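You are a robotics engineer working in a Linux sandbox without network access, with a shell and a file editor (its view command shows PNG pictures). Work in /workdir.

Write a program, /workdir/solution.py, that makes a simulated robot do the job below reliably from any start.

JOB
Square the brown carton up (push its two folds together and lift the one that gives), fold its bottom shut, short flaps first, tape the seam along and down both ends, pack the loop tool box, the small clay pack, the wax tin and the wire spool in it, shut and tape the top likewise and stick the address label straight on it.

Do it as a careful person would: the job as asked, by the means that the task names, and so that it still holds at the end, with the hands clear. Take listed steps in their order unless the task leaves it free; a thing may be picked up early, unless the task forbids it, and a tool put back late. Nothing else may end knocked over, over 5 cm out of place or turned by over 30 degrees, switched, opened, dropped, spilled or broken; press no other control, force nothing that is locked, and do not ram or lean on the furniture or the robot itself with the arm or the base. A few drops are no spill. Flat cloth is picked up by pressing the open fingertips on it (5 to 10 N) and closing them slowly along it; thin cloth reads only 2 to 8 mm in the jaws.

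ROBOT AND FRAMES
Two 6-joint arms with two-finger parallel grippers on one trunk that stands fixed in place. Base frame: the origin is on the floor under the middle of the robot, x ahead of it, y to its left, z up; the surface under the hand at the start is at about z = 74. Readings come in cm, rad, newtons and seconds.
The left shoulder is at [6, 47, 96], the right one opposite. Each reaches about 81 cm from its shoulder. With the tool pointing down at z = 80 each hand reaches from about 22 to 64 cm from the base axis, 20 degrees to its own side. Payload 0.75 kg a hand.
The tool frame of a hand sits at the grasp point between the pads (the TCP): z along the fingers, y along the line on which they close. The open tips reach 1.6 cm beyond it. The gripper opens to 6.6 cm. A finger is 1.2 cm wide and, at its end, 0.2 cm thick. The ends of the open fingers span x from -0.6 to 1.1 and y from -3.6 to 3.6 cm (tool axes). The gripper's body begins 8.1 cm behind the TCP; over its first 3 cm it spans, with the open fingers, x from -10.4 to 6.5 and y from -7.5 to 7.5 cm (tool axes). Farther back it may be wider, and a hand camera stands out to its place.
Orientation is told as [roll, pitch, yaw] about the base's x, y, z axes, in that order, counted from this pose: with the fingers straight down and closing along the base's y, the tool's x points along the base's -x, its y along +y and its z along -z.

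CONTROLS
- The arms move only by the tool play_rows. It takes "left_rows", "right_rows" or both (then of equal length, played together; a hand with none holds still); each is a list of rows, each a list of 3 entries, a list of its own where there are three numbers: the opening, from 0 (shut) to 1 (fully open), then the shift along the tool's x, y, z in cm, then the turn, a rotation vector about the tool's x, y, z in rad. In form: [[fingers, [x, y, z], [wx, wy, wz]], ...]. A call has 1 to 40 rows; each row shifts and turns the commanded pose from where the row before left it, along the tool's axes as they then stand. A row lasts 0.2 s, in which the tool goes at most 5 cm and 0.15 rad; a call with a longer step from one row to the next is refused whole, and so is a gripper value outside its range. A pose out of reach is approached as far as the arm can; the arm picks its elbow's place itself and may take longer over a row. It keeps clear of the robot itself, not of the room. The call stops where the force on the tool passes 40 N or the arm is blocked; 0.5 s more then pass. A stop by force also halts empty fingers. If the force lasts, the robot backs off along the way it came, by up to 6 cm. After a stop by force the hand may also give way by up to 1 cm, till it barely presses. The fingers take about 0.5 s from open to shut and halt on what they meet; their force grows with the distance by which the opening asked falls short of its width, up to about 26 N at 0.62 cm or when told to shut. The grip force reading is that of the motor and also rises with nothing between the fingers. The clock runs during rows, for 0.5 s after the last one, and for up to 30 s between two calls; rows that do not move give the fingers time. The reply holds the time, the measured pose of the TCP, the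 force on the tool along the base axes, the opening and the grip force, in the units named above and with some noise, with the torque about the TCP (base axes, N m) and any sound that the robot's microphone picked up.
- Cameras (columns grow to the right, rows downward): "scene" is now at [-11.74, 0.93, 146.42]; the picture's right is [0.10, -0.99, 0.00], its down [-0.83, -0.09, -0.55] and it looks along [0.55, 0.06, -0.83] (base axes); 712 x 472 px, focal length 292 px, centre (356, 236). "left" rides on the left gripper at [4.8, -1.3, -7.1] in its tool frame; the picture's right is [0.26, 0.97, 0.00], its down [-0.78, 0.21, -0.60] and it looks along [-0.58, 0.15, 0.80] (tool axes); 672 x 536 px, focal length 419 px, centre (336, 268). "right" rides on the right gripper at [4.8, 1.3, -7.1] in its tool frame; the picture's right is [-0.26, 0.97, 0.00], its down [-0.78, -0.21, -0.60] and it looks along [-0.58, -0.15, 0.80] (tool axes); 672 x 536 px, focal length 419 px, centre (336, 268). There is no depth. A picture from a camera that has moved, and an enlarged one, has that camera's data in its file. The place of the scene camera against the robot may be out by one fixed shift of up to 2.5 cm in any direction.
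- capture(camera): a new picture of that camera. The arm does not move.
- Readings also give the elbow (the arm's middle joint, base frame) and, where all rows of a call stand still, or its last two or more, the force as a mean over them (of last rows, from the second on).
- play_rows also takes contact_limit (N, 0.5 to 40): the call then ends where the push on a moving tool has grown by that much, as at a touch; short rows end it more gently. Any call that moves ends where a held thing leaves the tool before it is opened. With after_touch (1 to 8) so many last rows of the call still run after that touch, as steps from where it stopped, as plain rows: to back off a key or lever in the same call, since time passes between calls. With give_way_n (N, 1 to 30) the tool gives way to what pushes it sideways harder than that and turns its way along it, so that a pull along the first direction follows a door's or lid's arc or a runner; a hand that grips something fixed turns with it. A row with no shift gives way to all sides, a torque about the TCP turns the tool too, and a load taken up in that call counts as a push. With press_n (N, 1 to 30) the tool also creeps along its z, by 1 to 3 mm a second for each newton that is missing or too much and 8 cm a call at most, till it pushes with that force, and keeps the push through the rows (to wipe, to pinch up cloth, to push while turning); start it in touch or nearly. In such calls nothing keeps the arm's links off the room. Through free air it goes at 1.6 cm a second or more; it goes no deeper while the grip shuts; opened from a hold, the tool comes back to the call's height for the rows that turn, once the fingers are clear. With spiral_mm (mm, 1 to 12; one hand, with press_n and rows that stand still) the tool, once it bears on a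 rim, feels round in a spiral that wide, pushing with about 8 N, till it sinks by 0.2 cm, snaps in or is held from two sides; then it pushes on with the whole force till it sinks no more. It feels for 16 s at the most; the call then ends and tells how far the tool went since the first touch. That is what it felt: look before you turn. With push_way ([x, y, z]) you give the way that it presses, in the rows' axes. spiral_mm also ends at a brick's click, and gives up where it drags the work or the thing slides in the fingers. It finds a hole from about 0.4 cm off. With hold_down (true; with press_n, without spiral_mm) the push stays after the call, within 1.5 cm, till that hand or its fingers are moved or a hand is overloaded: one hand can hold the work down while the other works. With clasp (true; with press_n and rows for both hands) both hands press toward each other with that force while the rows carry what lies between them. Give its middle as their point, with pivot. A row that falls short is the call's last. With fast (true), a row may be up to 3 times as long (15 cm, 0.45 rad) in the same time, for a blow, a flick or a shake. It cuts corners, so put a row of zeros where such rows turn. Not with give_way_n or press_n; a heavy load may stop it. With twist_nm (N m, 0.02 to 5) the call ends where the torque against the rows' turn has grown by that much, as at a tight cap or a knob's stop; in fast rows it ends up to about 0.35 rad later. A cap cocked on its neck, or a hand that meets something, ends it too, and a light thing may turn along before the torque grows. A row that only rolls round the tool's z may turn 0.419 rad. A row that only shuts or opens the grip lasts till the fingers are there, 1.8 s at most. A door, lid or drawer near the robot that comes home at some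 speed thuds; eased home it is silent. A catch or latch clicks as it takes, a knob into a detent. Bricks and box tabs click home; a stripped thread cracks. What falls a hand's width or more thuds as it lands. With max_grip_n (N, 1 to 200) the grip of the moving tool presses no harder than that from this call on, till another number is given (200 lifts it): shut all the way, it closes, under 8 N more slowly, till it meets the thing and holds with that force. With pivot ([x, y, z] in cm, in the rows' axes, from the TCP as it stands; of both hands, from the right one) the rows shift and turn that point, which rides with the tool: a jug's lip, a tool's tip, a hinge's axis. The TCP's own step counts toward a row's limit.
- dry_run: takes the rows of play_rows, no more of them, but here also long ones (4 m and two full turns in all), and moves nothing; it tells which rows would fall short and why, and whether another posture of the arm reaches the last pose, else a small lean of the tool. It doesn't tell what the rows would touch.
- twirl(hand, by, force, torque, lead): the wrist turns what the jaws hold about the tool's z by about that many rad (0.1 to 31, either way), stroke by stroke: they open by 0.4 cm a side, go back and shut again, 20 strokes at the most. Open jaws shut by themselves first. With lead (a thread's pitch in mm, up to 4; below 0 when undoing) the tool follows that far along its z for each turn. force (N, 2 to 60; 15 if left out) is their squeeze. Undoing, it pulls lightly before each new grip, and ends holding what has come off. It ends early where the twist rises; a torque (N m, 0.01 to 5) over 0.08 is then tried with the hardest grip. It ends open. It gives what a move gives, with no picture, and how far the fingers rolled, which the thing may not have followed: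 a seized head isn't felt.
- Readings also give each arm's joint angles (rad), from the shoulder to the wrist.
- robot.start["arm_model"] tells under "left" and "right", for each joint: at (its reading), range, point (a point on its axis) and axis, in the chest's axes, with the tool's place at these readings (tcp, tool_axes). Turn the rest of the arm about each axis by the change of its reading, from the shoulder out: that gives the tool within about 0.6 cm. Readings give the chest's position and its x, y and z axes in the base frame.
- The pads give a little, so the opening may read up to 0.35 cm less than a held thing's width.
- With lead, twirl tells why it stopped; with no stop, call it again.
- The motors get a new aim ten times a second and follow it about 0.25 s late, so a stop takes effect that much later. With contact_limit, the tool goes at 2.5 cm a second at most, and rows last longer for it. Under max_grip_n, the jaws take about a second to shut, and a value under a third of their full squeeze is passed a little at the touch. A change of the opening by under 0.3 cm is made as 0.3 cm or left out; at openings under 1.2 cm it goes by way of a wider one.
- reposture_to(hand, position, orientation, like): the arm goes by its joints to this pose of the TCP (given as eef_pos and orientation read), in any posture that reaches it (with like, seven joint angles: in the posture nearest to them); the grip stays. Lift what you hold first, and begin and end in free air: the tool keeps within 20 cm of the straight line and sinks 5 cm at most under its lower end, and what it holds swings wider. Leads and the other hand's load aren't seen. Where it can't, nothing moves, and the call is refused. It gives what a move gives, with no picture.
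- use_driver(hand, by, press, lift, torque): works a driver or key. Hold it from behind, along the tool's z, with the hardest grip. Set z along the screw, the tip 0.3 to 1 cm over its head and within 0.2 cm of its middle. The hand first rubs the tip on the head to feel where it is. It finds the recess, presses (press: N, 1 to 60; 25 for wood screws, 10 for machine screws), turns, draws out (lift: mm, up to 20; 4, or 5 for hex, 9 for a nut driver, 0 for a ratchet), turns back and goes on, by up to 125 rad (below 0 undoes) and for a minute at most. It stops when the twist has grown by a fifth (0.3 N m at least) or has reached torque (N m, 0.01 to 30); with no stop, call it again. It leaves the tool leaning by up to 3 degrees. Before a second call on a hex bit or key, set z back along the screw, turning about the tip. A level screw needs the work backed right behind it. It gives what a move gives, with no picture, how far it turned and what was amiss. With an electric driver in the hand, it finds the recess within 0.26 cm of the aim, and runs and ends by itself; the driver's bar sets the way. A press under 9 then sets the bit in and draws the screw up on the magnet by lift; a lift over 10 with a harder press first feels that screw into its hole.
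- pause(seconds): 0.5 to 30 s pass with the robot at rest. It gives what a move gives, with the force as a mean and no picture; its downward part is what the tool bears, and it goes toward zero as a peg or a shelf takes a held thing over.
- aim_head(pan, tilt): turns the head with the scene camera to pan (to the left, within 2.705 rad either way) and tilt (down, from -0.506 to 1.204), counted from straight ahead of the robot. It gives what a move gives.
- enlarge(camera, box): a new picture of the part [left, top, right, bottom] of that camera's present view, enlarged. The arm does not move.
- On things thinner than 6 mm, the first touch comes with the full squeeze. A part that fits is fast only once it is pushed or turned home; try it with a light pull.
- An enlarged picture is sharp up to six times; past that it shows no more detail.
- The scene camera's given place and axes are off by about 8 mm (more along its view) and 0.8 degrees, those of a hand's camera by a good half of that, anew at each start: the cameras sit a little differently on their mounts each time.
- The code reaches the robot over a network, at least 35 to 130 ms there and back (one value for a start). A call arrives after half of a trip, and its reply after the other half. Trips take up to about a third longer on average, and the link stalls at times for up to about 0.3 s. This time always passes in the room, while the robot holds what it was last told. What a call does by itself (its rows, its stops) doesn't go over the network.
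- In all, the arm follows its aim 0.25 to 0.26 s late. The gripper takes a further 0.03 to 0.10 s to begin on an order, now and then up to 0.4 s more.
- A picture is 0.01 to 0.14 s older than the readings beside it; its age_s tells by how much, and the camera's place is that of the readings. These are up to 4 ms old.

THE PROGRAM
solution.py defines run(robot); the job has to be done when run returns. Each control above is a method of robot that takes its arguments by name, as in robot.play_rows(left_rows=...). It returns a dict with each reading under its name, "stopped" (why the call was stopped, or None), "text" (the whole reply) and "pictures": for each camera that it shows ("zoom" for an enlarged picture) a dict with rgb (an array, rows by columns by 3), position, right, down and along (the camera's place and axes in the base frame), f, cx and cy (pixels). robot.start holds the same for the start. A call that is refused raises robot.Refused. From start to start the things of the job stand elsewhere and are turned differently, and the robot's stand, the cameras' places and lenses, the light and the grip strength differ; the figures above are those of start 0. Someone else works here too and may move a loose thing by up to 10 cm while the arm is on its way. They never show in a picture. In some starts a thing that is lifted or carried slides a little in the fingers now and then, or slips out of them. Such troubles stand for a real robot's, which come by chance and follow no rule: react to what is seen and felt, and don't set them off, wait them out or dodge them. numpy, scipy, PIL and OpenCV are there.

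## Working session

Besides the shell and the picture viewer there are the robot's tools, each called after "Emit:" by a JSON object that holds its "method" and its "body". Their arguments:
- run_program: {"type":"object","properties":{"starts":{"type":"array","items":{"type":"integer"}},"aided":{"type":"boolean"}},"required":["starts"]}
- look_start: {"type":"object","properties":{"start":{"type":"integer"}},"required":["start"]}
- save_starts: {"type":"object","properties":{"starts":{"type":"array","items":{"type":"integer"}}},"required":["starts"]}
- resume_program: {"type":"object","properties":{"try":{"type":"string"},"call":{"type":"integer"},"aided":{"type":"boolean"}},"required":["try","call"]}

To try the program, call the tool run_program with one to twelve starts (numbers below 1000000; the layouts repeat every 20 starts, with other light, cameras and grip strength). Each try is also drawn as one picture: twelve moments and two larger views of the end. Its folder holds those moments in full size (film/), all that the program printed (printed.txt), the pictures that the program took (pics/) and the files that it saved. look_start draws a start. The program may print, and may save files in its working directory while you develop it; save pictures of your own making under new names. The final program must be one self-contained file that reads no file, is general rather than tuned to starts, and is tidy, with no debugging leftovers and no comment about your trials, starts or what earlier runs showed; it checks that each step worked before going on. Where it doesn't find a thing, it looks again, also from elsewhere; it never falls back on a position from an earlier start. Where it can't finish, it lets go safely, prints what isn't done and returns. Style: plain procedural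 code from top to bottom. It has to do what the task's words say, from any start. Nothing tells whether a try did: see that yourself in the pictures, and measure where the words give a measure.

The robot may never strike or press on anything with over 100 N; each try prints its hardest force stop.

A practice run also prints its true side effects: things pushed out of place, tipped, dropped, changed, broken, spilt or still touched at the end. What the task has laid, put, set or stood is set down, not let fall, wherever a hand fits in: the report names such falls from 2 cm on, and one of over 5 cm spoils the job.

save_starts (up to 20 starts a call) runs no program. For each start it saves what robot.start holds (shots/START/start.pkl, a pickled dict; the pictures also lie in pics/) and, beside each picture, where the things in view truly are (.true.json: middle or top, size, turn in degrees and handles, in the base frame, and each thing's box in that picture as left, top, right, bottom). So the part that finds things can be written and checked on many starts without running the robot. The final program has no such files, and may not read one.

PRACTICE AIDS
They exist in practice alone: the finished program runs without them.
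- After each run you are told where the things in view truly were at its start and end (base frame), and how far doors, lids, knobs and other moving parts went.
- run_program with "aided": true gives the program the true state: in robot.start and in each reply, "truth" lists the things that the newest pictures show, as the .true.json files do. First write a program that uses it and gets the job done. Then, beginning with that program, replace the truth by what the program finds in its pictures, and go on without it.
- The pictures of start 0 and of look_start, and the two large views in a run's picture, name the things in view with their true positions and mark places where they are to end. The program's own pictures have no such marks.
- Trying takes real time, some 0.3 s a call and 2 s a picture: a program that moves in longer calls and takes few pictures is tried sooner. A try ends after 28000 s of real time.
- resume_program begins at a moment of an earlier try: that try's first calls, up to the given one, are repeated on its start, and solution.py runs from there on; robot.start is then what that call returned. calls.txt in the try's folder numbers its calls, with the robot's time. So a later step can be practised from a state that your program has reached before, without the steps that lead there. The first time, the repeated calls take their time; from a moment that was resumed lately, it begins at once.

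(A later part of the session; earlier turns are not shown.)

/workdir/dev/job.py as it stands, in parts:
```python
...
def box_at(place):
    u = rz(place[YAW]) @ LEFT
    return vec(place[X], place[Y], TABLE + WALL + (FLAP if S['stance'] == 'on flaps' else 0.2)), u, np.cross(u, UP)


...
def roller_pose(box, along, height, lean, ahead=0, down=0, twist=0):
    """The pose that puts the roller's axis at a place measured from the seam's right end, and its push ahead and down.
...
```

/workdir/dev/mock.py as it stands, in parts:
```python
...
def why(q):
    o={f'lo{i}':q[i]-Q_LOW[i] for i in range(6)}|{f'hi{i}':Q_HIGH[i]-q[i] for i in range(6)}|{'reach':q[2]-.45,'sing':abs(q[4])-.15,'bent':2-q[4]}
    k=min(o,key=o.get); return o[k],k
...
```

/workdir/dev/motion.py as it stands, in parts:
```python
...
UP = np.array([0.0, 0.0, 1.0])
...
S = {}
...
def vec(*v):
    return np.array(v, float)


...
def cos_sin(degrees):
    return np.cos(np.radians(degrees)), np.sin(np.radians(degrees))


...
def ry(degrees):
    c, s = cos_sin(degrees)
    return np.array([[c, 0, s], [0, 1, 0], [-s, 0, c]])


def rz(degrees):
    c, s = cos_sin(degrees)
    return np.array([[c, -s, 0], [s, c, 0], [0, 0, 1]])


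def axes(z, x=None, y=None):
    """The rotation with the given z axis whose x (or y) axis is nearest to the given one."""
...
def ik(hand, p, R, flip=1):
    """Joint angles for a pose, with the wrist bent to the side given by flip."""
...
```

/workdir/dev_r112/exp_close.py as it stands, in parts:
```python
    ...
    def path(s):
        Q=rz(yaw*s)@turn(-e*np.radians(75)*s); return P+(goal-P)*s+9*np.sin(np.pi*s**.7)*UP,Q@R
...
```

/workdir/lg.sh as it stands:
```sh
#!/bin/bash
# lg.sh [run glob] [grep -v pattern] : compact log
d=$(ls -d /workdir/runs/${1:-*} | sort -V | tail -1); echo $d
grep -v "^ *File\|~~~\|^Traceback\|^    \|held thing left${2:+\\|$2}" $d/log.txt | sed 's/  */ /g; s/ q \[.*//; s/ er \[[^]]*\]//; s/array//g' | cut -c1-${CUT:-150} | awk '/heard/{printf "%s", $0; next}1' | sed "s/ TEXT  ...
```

```bash
cd /workdir && ls runs | tail -8; CUT=170 TAIL=45 ./lg.sh "122*"; CUT=170 TAIL=45 ./lg.sh "121*"; cat dev/dbg.py | head -70
```

```text
115_start39
116_start39
117_start39
118_start39
119_start38
120_start39
121_start39
122_start38
/workdir/runs/122_start38
[340] carton [ 33.3 -10.6 10.5 -1.7 52. 50. 95. 99.5] 0.66 0.96 rb100
[347] carton [ 33.2 -10.6 10.9 -2.6 90. 90. 90. 90. ] 0.53 0.92 lb95 lw87 fb90 bb91 rb100 lt0 ft1
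[350] gun 0.67 [ 40. -51. 3.5] None
[360] note slant 10.6 [-3.3 -0.3 -0.6] 218.0
[364] tape [ -1.6 -4.5 -32. ] r [-1.5 0.2 -4.1] F [-3. -3. -1.] L [-1. -0. 17.] w 2.18
before heard - w 2.18 slant 11.4 [-3.2 -0.2 -0.7] tilt 91 roller w 0.0 F [-2. -2. 0.]right deep -3 heard - w 2.18 tilt 91 roller w -0.1 F [ 2. -2. -11.]right -3 heard - w 2.18 tilt 91 roller w -0.3 F [ -0. -1. -12.] [373] ripright deep 0 heard r w 2.22 tilt 91 roller w -0.3 F [ -1. -3. -11.]right 0 heard - w 2.23 tilt 91 roller w -0.3 F [ -0. -2. -12.]right deep 3 heard - w 2.28 tilt 91 roller w -0.3 F [ 0. -4. -12.]right 3 heard - w 2.29 tilt 91 roller w -0.3 F [ -1. -2. -11.]right deep 6 heard - w 2.36 tilt 91 roller w 0.1 F [ -1. -4. -11.]right 6 heard - w 2.36 tilt 91 roller w 0.1 F [ 1. -2. -13.]right deep 9 heard - w 2.42 tilt 92 roller w 0.1 F [ -1. -3. -13.] [390] ripright 9 heard r w 2.42 tilt 92 roller w 0.3 F [ 1. -4. -11.] [392] ripup heard r w 2.44 tilt 92 roller w 0.2 F [ 0. 1. -10.][396] note slant 9.8 [-3.8 -0.1 -0.7] 218.0
over heard - w 2.18 slant 9.8 [-3.8 -0.1 -0.7] tilt 92 roller w 0.4 F [ 0. 1. -9.] [401] ripdown heard r w 2.18 slant 10.4 [-3.8 -0.1 -0.7] tilt 91 roller w 0.0 F [0. 0. 6.] [405] rip [406] rip [407] rip[407] tape [9. 1.2 7. ] r [ 8.9 -0.1 1.2] F [-1. -6. 3.] L [-0. -1. 18.] w 2.18
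9 heard rrr w 2.18 slant 10.4 [-3.8 -0.1 -0.6] tilt 90 roller w 0.0 F [-1. -6. 3.]height 1.141279050918601
 [418] rip [419] rip [420] rip [421] rip [422] rip [423] rip[423] tape [22.2 1.2 7. ] r [22.4 -0.1 0.7] F [ 0. -8. 2.] L [-1. 0. 17.] w 2.18
22 heard rrrrrr w 2.18 slant 10.4 [-3.8 -0.1 -0.7] tilt 90 roller w 0.2 F [-0. -7. 1.][429] note slant 10.0 [-3.8 -0.1 -0.6] 218.0
[433] tape [24.4 -2. 55. ] r [24.6 0. -2.2] F [ -0. -10. -4.] L [-1. -0. 14.] w 2.18
beside heard - w 2.18 slant 10.0 [-3.9 -0.1 -0.7] tilt 91 roller w -0.3 F [ 0. -6. -3.]left -3 heard - w 2.18 tilt 92 roller w 0.0 F [ 0. 3. -2.]left deep -3 heard - w 2.18 tilt 92 roller w 0.3 F [ 0. 3. -2.]left 0 heard - w 2.26 tilt 92 roller w -0.1 F [-0. 4. -2.]left deep 0 heard - w 2.26 tilt 92 roller w 0.0 F [-1. 0. -2.]left 3 heard - w 2.33 tilt 92 roller w -0.1 F [-1. 3. -2.]left deep 3 heard - w 2.33 tilt 92 roller w 0.2 F [-0. 5. -2.]left 6 heard - w 2.4 tilt 92 roller w 0.3 F [ 1. 5. -2.]left deep 6 heard - w 2.4 tilt 92 roller w 0.6 F [-1. 2. -2.] [458] ripleft 9 heard r w 2.47 tilt 92 roller w 0.9 F [-0. 4. -2.]left deep 9 heard - w 2.47 tilt 92 roller w 0.8 F [-0. 5. -2.]cut heard - w 2.48 slant 7.9 [-4.5 -1. -0.4] tilt 93 roller w 0.4 F [ 0. 13. -5.] [468] snap[481] carton [ 33.4 -10.6 10.1 -1.5 90. 90. 90. 90. ] 0.59 1.00 rb100
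[482] note tint [3.3 3.4 3.3 3.3 3.4 3.4 3.5 3.4 3.5]
[485] note tint [2.2 2.3 0.1]
[489] note tint [3.2 3.2 3.1]
== FAILED 7 exp tries 1 call 490 t 984.2 gun [50.2, -48.7] 4.0
/workdir/runs/121_start39
[605] carton [ 33.2 -10.5 13.3 1.9 51.5 51. 97.5 85.5] 0.67 0.94 
[612] carton [ 33.2 -10.5 13.3 1.1 90. 90. 90. 90. ] 0.54 0.88 lt98 lw88 ft90 bt90 rt90
[615] gun 0.65 [ 36.4 -45.8 5.6] ('err', ([-8.7, -2.5]), 0)
[618] gun 0.67 [ 36.7 -45.8 4.9] ('err', ([-8.4, -2.5]), -1)
[629] note slant 3.3 [-3.7 0.1 -1.3] 219.0
[634] tape [ -1.6 -4.5 -32. ] r [-1.5 0.1 -4.4] F [-1. -3. -0.] L [ 1. -2. 17.] w 2.19
before heard - w 2.19 slant 3.6 [-3.7 0.2 -1.3] tilt 90 roller w 0.2 F [-1. -2. -0.]right deep -3 heard - w 2.21 tilt 91 roller w 0.1 F [ 3. -2. -12.]right -3 heard - w 2.21 tilt 91 roller w 0.0 F [ 4. 0. -11.]right deep 0 heard - w 2.27 tilt 91 roller w 0.3 F [ 2. -0. -11.]right 0 heard - w 2.27 tilt 91 roller w 0.3 F [ 4. -1. -11.]right deep 3 heard - w 2.35 tilt 92 roller w 0.6 F [ 3. -0. -12.]right 3 heard - w 2.35 tilt 92 roller w 0.6 F [ 4. -1. -9.]right deep 6 heard - w 2.43 tilt 92 roller w 0.8 F [ 3. -2. -13.]right 6 heard - w 2.43 tilt 92 roller w 0.8 F [ 4. -1. -11.] [658] ripright deep 9 heard r w 2.51 tilt 93 roller w 1.1 F [ 4. -2. -12.]right 9 heard - w 2.51 tilt 93 roller w 0.9 F [ 3. -1. -11.] [663] rip, ripright deep 12 heard rr w 2.62 tilt 93 roller w 1.3 F [ 4. -2. -12.] [665] snap, ripright 12 heard sr w 2.62 tilt 93 roller w 1.1 F [ 4. -1. -11.] [667] ripup heard r w 2.38 tilt 93 roller w 1.0 F [-1. -0. -9.][671] note slant -0.9 [-5.5 0.2 -1.4] 219.0
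over heard - w 2.19 slant -0.7 [-5.5 0.3 -1.4] tilt 90 roller w -0.2 F [ 0. 1. -8.]down heard - w 2.19 slant -0.6 [-5.5 0.2 -1.4] tilt 88 roller w -0.7 F [-1. 0. 2.] [680] rip [681] rip [682] rip[682] tape [9. 1.2 7. ] r [ 8.9 -0.1 0.7] F [-0. -6. -1.] L [ 0. -2. 16.] w 2.19
9 heard rrr w 2.19 slant -0.9 [-5.6 0.2 -1.4] tilt 88 roller w -0.2 F [-1. -6. -1.]height 0.7451727986312762
 [694] rip [695] rip [696] rip [697] rip [698] rip [699] rip[699] tape [22.2 1.2 7. ] r [22.5 -0.2 0.4] F [-1. -5. -1.] L [-1. 1. 16.] w 2.19
22 heard rrrrrr w 2.19 slant -1.3 [-5.5 0.2 -1.4] tilt 89 roller w -0.4 F [-1. -5. -2.][705] note slant -1.4 [-5.6 0.2 -1.4] 219.0
[709] tape [24.4 -2. 55. ] r [24.6 -0. -2.5] F [ 0. -0. -2.] L [-0. -1. 16.] w 2.19
beside heard - w 2.19 slant -1.5 [-5.8 0.2 -1.4] tilt 91 roller w -0.1 F [ 1. 2. -3.]left -3 heard - w 2.21 tilt 90 roller w 0.3 F [-0. -6. -5.]left deep -3 heard - w 2.21 tilt 91 roller w 0.5 F [ -1. -13. -2.] [718] TEXT ['right hand out of reach, approached as far as the arm can: row 5 (row 5: joint 2 at its end (1 is at the shoulder); short by 0.4 cm and 0.0 rad)
 [719] REFUSED reposture_to it found no way there; nothing moved
[719] MISHAP a pose is out of reach of the right hand
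[719] at l tip [36.9 -0.3 84.6] e [-0.2 -0.2 0.4] F [-0. -1. 22.] w 1.65
[719] at r tip [29.3 17.2 93.8] e [ 0.8 -0.3 -1.9] F [ 1. 0. -3.] w 2.21
where roll_on:413 < exp:71
 [726] snap== FAILED 16 exp tries 1 call 746 t 1471.5 gun [44.9, -43.1] 6.0
import pickle,json,os,sys,traceback
import numpy as np
from vision import *
np.set_printoptions(precision=2,suppress=True,linewidth=200)
def force(h): return np.array(S['read'][h+'_contact_force'])
class Counter:
    def __init__(s,robot,n=0): s._r=robot; s.n=n; s.start=robot.start; s.Refused=robot.Refused
    def __getattr__(s,name):
        f=getattr(s._r,name)
        def g(**k):
            s.n+=1
            try: r=f(**k)
            except s.Refused as e: log(f'  [{s.n}] REFUSED',name,str(e)[:150]); raise
            if 'truth' in r: T.clear(); T.update({t['name']:t for t in r['truth']}); TT.update(T)
            if r.get('stopped'): log(f'  [{s.n}] STOP',r['stopped'][:150])
            extra=[l for l in r['text'].split('\n') if l and not l.startswith(('left_','right_','time_s','chest','head pan','right joints','left joints','stopped','stops so','taken')) and 'times; it has' not in l and 'the force is the mean' not in l]
            if extra and name!='dry_run': log(f'  [{s.n}] TEXT',extra)
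            if name=='play_rows':
                REC.append((s.n,S.get('step'),*[(tip(h),S[h]['aim'][0]+S[h]['aim'][1]@TIP,np.array(r[h+'_contact_force']),r[h+'_width']) for h in HANDS if not note(r) is None]))
            return r
        return g
T={}; TT={}; REC=[]
_log=[None]
def log(*a):
    if _log[0] is None: _log[0]=open('log.txt','w')
    print(*a,file=_log[0],flush=True)
def st(tag,*hands):
    for h in hands or HANDS:
        p,R=pose(h); a=S[h]['aim']
        log(tag,h[0],'tip',tip(h).round(1),'e',(p-a[0]).round(1),'er',np.degrees(rotvec(R@a[1].T)).round(0),'F',force(h).round(0),'w',width(h),'q',joints(h).round(1))
def keep(p,name):
    os.makedirs('s',exist_ok=True)
    cv2.imwrite(f's/{name}.png',p['rgb'][:,:,::-1]); pickle.dump(({k:v for k,v in p.items() if k!='rgb'},dict(T),{k:S.get(k) for k in ('carton','stance','things','station')}),open(f's/{name}.pkl','wb'))
def fetch(f):
    p,t,*s=pickle.load(open(f[:-4]+'.pkl','rb')); p['rgb']=cv2.imread(f)[:,:,::-1].copy(); p['T']=t; p['S']=s and s[0]; return p
```

```bash
cd /workdir; cat > /tmp/reach.py <<'E'
import sys; sys.path.insert(0,'/workdir/dev')
from back import *
from mock import why
np.set_printoptions(precision=2,suppress=True,linewidth=200)
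S['stance']='on flaps'
for stance in ('on flaps','on bottom'):
  S['stance']=stance
  for st in ((33.5,-10.4,13.5),(37,-10.4,13.5),(33.5,-12.4,13.5),(37,-12.4,13.5)):
    box=box_at(vec(*st))
    for slant,slide in ((12,0),(6,1),(0,1),(0,2.5),(-3,3.5)):
        S['slant']=ry(slant); S['roller']=ROLLER-vec(slide,0,0)
        out=[]
        for key in ((-3.2,-5.5,-32),(-1.25,-5.4,-32,0,0,14),(-1.25,4.2,-32,0,0,14),(SEAM+1.95,-1.5,53),(SEAM+1.25,-5.4,55,0,0,-16),(SEAM+1.25,-5.4,50,0,0,-16)):
            q=ik('right',*roller_pose(box,*key)[:2]); v=why(q); out.append(f'{v[1]}{v[0]:.2f}')
        print(stance[3:],st[:2],slant,slide,*out)
E
python3 /tmp/reach.py
```

```text
flaps (33.5, -10.4) 12 0 lo30.28 hi20.37 hi20.47 hi10.38 hi10.36 hi10.41
flaps (33.5, -10.4) 6 1 lo30.15 lo30.32 hi20.49 hi10.30 hi10.27 hi10.34
flaps (33.5, -10.4) 0 1 lo30.03 lo30.17 lo30.34 reach0.22 hi10.19 hi10.27
flaps (33.5, -10.4) 0 2.5 lo3-0.03 lo30.12 lo30.29 reach-0.03 hi10.11 hi10.22
flaps (33.5, -10.4) -3 3.5 hi3-0.03 lo3-0.01 lo30.07 reach-0.25 reach-0.25 reach-0.01
flaps (37, -10.4) 12 0 lo30.20 lo30.37 lo30.47 hi10.36 hi10.34 hi10.39
flaps (37, -10.4) 6 1 lo30.07 lo30.22 lo30.35 hi10.29 hi10.26 hi10.33
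flaps (37, -10.4) 0 1 lo3-0.04 lo30.08 lo30.18 reach0.18 hi10.17 hi10.25
flaps (37, -10.4) 0 2.5 hi3-0.09 lo30.03 lo30.12 reach-0.11 reach0.08 hi10.20
flaps (37, -10.4) -3 3.5 hi30.03 hi3-0.08 hi3-0.08 reach-0.25 reach-0.25 reach-0.08
flaps (33.5, -12.4) 12 0 lo30.17 hi20.33 hi20.44 hi10.45 hi10.42 hi10.47
flaps (33.5, -12.4) 6 1 lo30.02 lo30.20 lo30.35 hi10.39 hi10.36 hi10.42
flaps (33.5, -12.4) 0 1 hi3-0.06 lo30.03 lo30.13 hi10.34 hi10.29 hi10.36
flaps (33.5, -12.4) 0 2.5 hi30.00 lo3-0.02 lo30.04 hi10.28 hi10.24 hi10.32
flaps (33.5, -12.4) -3 3.5 hi30.15 hi30.01 hi30.12 reach0.03 hi10.14 hi10.25
flaps (37, -12.4) 12 0 lo30.10 lo30.29 lo30.38 hi10.44 hi10.41 hi10.46
flaps (37, -12.4) 6 1 lo3-0.03 lo30.12 lo30.22 hi10.38 hi10.35 hi10.40
flaps (37, -12.4) 0 1 hi3-0.02 lo3-0.04 lo3-0.01 hi10.32 hi10.28 hi10.35
flaps (37, -12.4) 0 2.5 hi30.04 hi3-0.09 hi3-0.09 hi10.27 hi10.23 hi10.31
flaps (37, -12.4) -3 3.5 hi30.17 hi30.05 hi30.19 reach-0.03 reach0.11 hi10.24
bottom (33.5, -10.4) 12 0 bent0.15 bent0.24 hi20.38 hi10.25 hi10.21 hi10.26
bottom (33.5, -10.4) 6 1 lo30.13 lo30.29 lo30.34 hi10.19 hi10.14 hi10.21
bottom (33.5, -10.4) 0 1 lo30.01 lo30.13 lo30.19 hi10.13 hi10.06 hi10.15
bottom (33.5, -10.4) 0 2.5 lo3-0.04 lo30.08 lo30.14 hi10.06 hi1-0.00 hi10.11
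bottom (33.5, -10.4) -3 3.5 hi3-0.04 lo3-0.03 lo3-0.00 reach-0.25 reach-0.25 hi10.01
bottom (37, -10.4) 12 0 lo30.20 bent0.33 lo30.39 hi10.24 hi10.20 hi10.25
bottom (37, -10.4) 6 1 lo30.06 lo30.20 lo30.24 hi10.18 hi10.13 hi10.19
bottom (37, -10.4) 0 1 lo3-0.05 lo30.05 lo30.09 hi10.11 hi10.04 hi10.13
bottom (37, -10.4) 0 2.5 hi3-0.09 lo30.01 lo30.05 hi10.04 hi1-0.02 hi10.09
bottom (37, -10.4) -3 3.5 hi30.00 hi3-0.08 hi3-0.08 reach-0.25 reach-0.25 hi1-0.02
bottom (33.5, -12.4) 12 0 bent0.11 bent0.20 hi20.34 hi10.32 hi10.27 hi10.32
bottom (33.5, -12.4) 6 1 lo30.02 lo30.18 lo30.22 hi10.28 hi10.22 hi10.28
bottom (33.5, -12.4) 0 1 hi3-0.07 lo30.02 lo30.04 hi10.23 hi10.16 hi10.23
bottom (33.5, -12.4) 0 2.5 hi3-0.01 lo3-0.04 lo3-0.02 hi10.19 hi10.12 hi10.21
bottom (33.5, -12.4) -3 3.5 hi30.09 hi3-0.02 hi30.02 hi10.11 hi10.03 hi10.15
bottom (37, -12.4) 12 0 lo30.11 lo30.28 lo30.30 hi10.31 hi10.26 hi10.31
bottom (37, -12.4) 6 1 lo3-0.04 lo30.11 lo30.14 hi10.26 hi10.21 hi10.27
bottom (37, -12.4) 0 1 hi3-0.03 lo3-0.05 lo3-0.03 hi10.22 hi10.15 hi10.22
bottom (37, -12.4) 0 2.5 hi30.02 hi3-0.09 hi3-0.09 hi10.18 hi10.11 hi10.19
bottom (37, -12.4) -3 3.5 hi30.11 hi30.02 hi30.07 hi10.09 hi10.02 hi10.13
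```

```bash
cd /workdir && cat > /tmp/reach.py <<'E'
import sys; sys.path.insert(0,'/workdir/dev')
from back import *
from mock import why
def rp(box, sl,hs,slide, along, height, lean, ahead=0, down=0, twist=0):
    c,u,w=box
    R = axes(w, x=np.array(cos_sin(lean)) @ [UP, u])
    return c + (along - SEAM / 2) * u + (height + 0.2) * UP - R @ ry(hs) @ ry(sl).T @ (ROLLER-vec(slide,0,0)), R @ rz(twist) @ ry(hs)
for stance in ('on flaps','on bottom'):
  S['stance']=stance
  for st in ((33.5,-10.4,13.5),(37,-10.4,13.5),(33.5,-9.1,16.5),(37,-11.7,10.5)):
    box=box_at(vec(*st))
    for sl,hs,slide in ((6,6,1),(0,0,1),(0,6,1),(0,0,2.5),(0,6,2.5),(-3,3,3.5)):
        out=[]
        for key in ((-3.2,-4.5,-32),(-1.25,-5.4,-32,0,0,14),(SEAM+1.95,-1.5,50),(SEAM+1.25,-5.4,55,0,0,-16),(SEAM+1.25,-5.4,52,0,0,-16)):
            q=ik('right',*rp(box,sl,hs,slide,*key)); v=why(q); out.append(f'{v[1]}{v[0]:.2f}')
        print(stance[3:],st,sl,hs,slide,*out)
E
python3 /tmp/reach.py
```

```text
flaps (33.5, -10.4, 13.5) 6 6 1 lo30.15 lo30.32 hi10.34 hi10.27 hi10.31
flaps (33.5, -10.4, 13.5) 0 0 1 lo30.03 lo30.17 hi10.27 hi10.19 hi10.24
flaps (33.5, -10.4, 13.5) 0 6 1 lo30.18 hi20.28 hi10.37 hi10.30 hi10.34
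flaps (33.5, -10.4, 13.5) 0 0 2.5 lo3-0.02 lo30.12 reach0.12 hi10.11 hi10.18
flaps (33.5, -10.4, 13.5) 0 6 2.5 lo30.13 hi20.28 hi10.33 hi10.26 hi10.30
flaps (33.5, -10.4, 13.5) -3 3 3.5 lo30.02 lo30.22 reach0.22 hi10.17 hi10.23
flaps (37, -10.4, 13.5) 6 6 1 lo30.08 lo30.22 hi10.33 hi10.26 hi10.30
flaps (37, -10.4, 13.5) 0 0 1 lo3-0.04 lo30.08 hi10.26 hi10.17 hi10.22
flaps (37, -10.4, 13.5) 0 6 1 lo30.09 lo30.25 hi10.36 hi10.29 hi10.33
flaps (37, -10.4, 13.5) 0 0 2.5 hi3-0.09 lo30.03 reach0.07 reach0.08 hi10.16
flaps (37, -10.4, 13.5) 0 6 2.5 lo30.05 lo30.21 hi10.32 hi10.25 hi10.30
flaps (37, -10.4, 13.5) -3 3 3.5 lo3-0.05 lo30.11 reach0.20 hi10.17 hi10.22
flaps (33.5, -9.1, 16.5) 6 6 1 lo30.10 lo30.25 hi10.34 hi10.28 hi10.32
flaps (33.5, -9.1, 16.5) 0 0 1 lo3-0.02 lo30.10 hi10.28 hi10.19 hi10.24
flaps (33.5, -9.1, 16.5) 0 6 1 lo30.11 lo30.28 hi10.37 hi10.30 hi10.34
flaps (33.5, -9.1, 16.5) 0 0 2.5 lo3-0.08 lo30.06 reach0.13 hi10.12 hi10.18
flaps (33.5, -9.1, 16.5) 0 6 2.5 lo30.07 lo30.24 hi10.33 hi10.27 hi10.31
flaps (33.5, -9.1, 16.5) -3 3 3.5 lo3-0.04 lo30.14 reach0.24 hi10.18 hi10.24
flaps (37, -11.7, 10.5) 6 6 1 lo30.13 lo30.28 hi10.32 hi10.26 hi10.30
flaps (37, -11.7, 10.5) 0 0 1 lo30.01 lo30.14 hi10.25 hi10.16 hi10.22
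flaps (37, -11.7, 10.5) 0 6 1 lo30.15 lo30.32 hi10.35 hi10.29 hi10.32
flaps (37, -11.7, 10.5) 0 0 2.5 lo3-0.04 lo30.09 reach0.05 reach0.05 hi10.15
flaps (37, -11.7, 10.5) 0 6 2.5 lo30.10 lo30.28 hi10.31 hi10.24 hi10.29
flaps (37, -11.7, 10.5) -3 3 3.5 lo30.01 lo30.18 reach0.18 hi10.15 hi10.21
bottom (33.5, -10.4, 13.5) 6 6 1 lo30.13 lo30.29 hi10.23 hi10.14 hi10.18
bottom (33.5, -10.4, 13.5) 0 0 1 lo30.01 lo30.13 hi10.18 hi10.06 hi10.11
bottom (33.5, -10.4, 13.5) 0 6 1 lo30.16 hi20.28 hi10.26 hi10.16 hi10.20
bottom (33.5, -10.4, 13.5) 0 0 2.5 lo3-0.04 lo30.08 hi10.13 hi1-0.00 hi10.07
bottom (33.5, -10.4, 13.5) 0 6 2.5 lo30.11 hi20.26 hi10.23 hi10.13 hi10.18
bottom (33.5, -10.4, 13.5) -3 3 3.5 lo30.00 lo30.17 hi10.17 hi10.06 hi10.12
bottom (37, -10.4, 13.5) 6 6 1 lo30.06 lo30.20 hi10.22 hi10.13 hi10.17
bottom (37, -10.4, 13.5) 0 0 1 lo3-0.05 lo30.05 hi10.17 hi10.04 hi10.10
bottom (37, -10.4, 13.5) 0 6 1 lo30.08 lo30.23 hi10.25 hi10.16 hi10.20
bottom (37, -10.4, 13.5) 0 0 2.5 hi3-0.09 lo30.01 hi10.11 hi1-0.02 hi10.05
bottom (37, -10.4, 13.5) 0 6 2.5 lo30.03 lo30.18 hi10.22 hi10.12 hi10.17
bottom (37, -10.4, 13.5) -3 3 3.5 lo3-0.06 lo30.08 hi10.16 hi10.05 hi10.11
bottom (33.5, -9.1, 16.5) 6 6 1 lo30.08 lo30.23 hi10.23 hi10.14 hi10.18
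bottom (33.5, -9.1, 16.5) 0 0 1 lo3-0.03 lo30.08 hi10.19 hi10.06 hi10.12
bottom (33.5, -9.1, 16.5) 0 6 1 lo30.10 lo30.26 hi10.26 hi10.17 hi10.21
bottom (33.5, -9.1, 16.5) 0 0 2.5 lo3-0.08 lo30.03 hi10.14 hi10.00 hi10.07
bottom (33.5, -9.1, 16.5) 0 6 2.5 lo30.05 lo30.21 hi10.23 hi10.14 hi10.18
bottom (33.5, -9.1, 16.5) -3 3 3.5 lo3-0.05 lo30.10 hi10.18 hi10.07 hi10.13
bottom (37, -11.7, 10.5) 6 6 1 lo30.11 lo30.26 hi10.22 hi10.12 hi10.16
bottom (37, -11.7, 10.5) 0 0 1 lo3-0.00 lo30.11 hi10.16 hi10.04 hi10.09
bottom (37, -11.7, 10.5) 0 6 1 lo30.13 lo30.29 hi10.24 hi10.15 hi10.19
bottom (37, -11.7, 10.5) 0 0 2.5 lo3-0.05 lo30.06 hi10.11 hi1-0.03 hi10.04
bottom (37, -11.7, 10.5) 0 6 2.5 lo30.08 lo30.25 hi10.21 hi10.12 hi10.16
bottom (37, -11.7, 10.5) -3 3 3.5 lo3-0.01 lo30.14 hi10.15 hi10.04 hi10.10
```

```bash
cd /workdir && for d in runs/113_*; do echo -n "$d "; grep -h "tape \[ *-1.6" $d/log.txt | sed 's/.* w \([0-9.]*\) q.*\] \([0-9.]*\)$/\1\/\2/' | tr '\n' ' '; grep -h "tape down" $d/log.txt | sed 's/.* w \([0-9.]*\) q.*/d\1/' | tr '\n' ' '; echo; done; grep -h "^packed" runs/113_*/log.txt | awk '{for(i=1;i<=NF;i++) if($i ~ /^0\.[0-9]+$/){printf "%s:%s ", $2,$i; break}}'; echo; grep -h "MISHAP\|STOP" runs/113_*/log.txt | sed 's/\[[0-9]*\]//' | cut -c1-90 | sort | uniq -c | sort -rn | head -30
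```

```text
runs/113_start31 2.16/24.7 2.16/25.4 d2.2 d2.2 
runs/113_start33 2.17/32.7 2.17/32.7 2.17/33.0 d2.17 d2.17 d2.17 
runs/113_start34 2.17/32.8 2.17/33.0 d2.17 d2.17 
runs/113_start37 2.18/22.3 2.23/21.9 2.18/21.9 2.18/22.3 d2.18 d2.31 d2.18 d2.19 
runs/113_start38 2.18/21.5 2.18/22.3 2.18/22.2 d2.18 d2.18 
runs/113_start39 2.19/22.5 2.19/21.9 2.19/21.7 2.21/21.9 d2.19 d2.19 d2.19 
runs/113_start40 2.18/24.4 2.18/25.2 2.18/24.9 d2.18 d2.18 d2.18 
runs/113_start42 2.17/32.9 2.16/33.2 d2.17 d2.17 
runs/113_start45 2.16/26.6 2.16/26.8 d2.16 d2.16 
runs/113_start47 2.17/33.3 2.17/33.1 d2.17 d2.17 
runs/113_start48 2.18/32.9 2.18/32.7 d2.18 d2.18 
runs/113_start56 2.16/32.8 2.16/33.3 d2.16 d2.16 
loop:0.199 clay:0.196 wire:0.092 wax:0.081 loop:0.199 clay:0.152 wire:0.095 wax:0.075 loop:0.191 clay:0.179 wire:0.089 wax:0.07 loop:0.2 clay:0.145 wire:0.065 wax:0.073 loop:0.206 clay:0.219 wire:0.1 wax:0.075 loop:0.0 loop:0.0 loop:0.186 clay:0.175 wire:0.078 wax:0.062 loop:0.163 clay:0.15 wire:0.079 wax:0.071 loop:0.195 clay:0.188 wire:0.105 wax:0.086 loop:0.178 clay:0.151 wire:0.09 wax:0.082 loop:0.193 clay:0.165 wire:0.092 wax:0.078 loop:0.185 clay:0.156 wire:0.095 wax:0.078 
     19    STOP stopped in row 5 (left hand): the held thing left the tool; the commanded pose is 
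     11    STOP stopped in row 5 (right hand): the held thing left the tool; the commanded pose is
      5    STOP stopped in row 10 (right hand): the held thing left the tool; the commanded pose i
      4    STOP stopped in row 1 (right hand): the held thing left the tool; the commanded pose is
      3  MISHAP the flat carton has been moved
      2  MISHAP the roller has snagged
      2  MISHAP the clay pack is not in the left hand
      2    STOP stopped in row 4 (right hand): the held thing left the tool; the commanded pose is
      2    STOP stopped in row 2 (right hand): the held thing left the tool; the commanded pose is
      2    STOP stopped in row 10 (left hand): the held thing left the tool; the commanded pose is
      2    STOP stopped in row 1 (left hand): the held thing left the tool; the commanded pose is 
      1  MISHAP the wire spool has been moved
      1  MISHAP the tape gun is not in the right hand
      1  MISHAP the loop tool box was not found
      1  MISHAP stopped in row 9 (left hand): the force on the tool passed its limit at 40 N (the 
      1  MISHAP stopped in row 6 (right hand): the arm was blocked; the commanded pose is now the 
      1  MISHAP stopped in row 32 (right hand): the force on the tool passed its limit at 40 N (th
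      1  MISHAP stopped in row 15 (right hand): the force on the tool passed its limit at 40 N (th
      1    STOP stopped in row 9 (left hand): the force on the tool passed its limit at 40 N (the 
      1    STOP stopped in row 6 (right hand): the held thing left the tool; the commanded pose is
      1    STOP stopped in row 6 (right hand): the arm was blocked; the commanded pose is now the 
      1    STOP stopped in row 32 (right hand): the force on the tool passed its limit at 40 N (th
      1    STOP stopped in row 15 (right hand): the force on the tool passed its limit at 40 N (th
      1    STOP stopped in row 12 (right hand): the held thing left the tool; the commanded pose i
```

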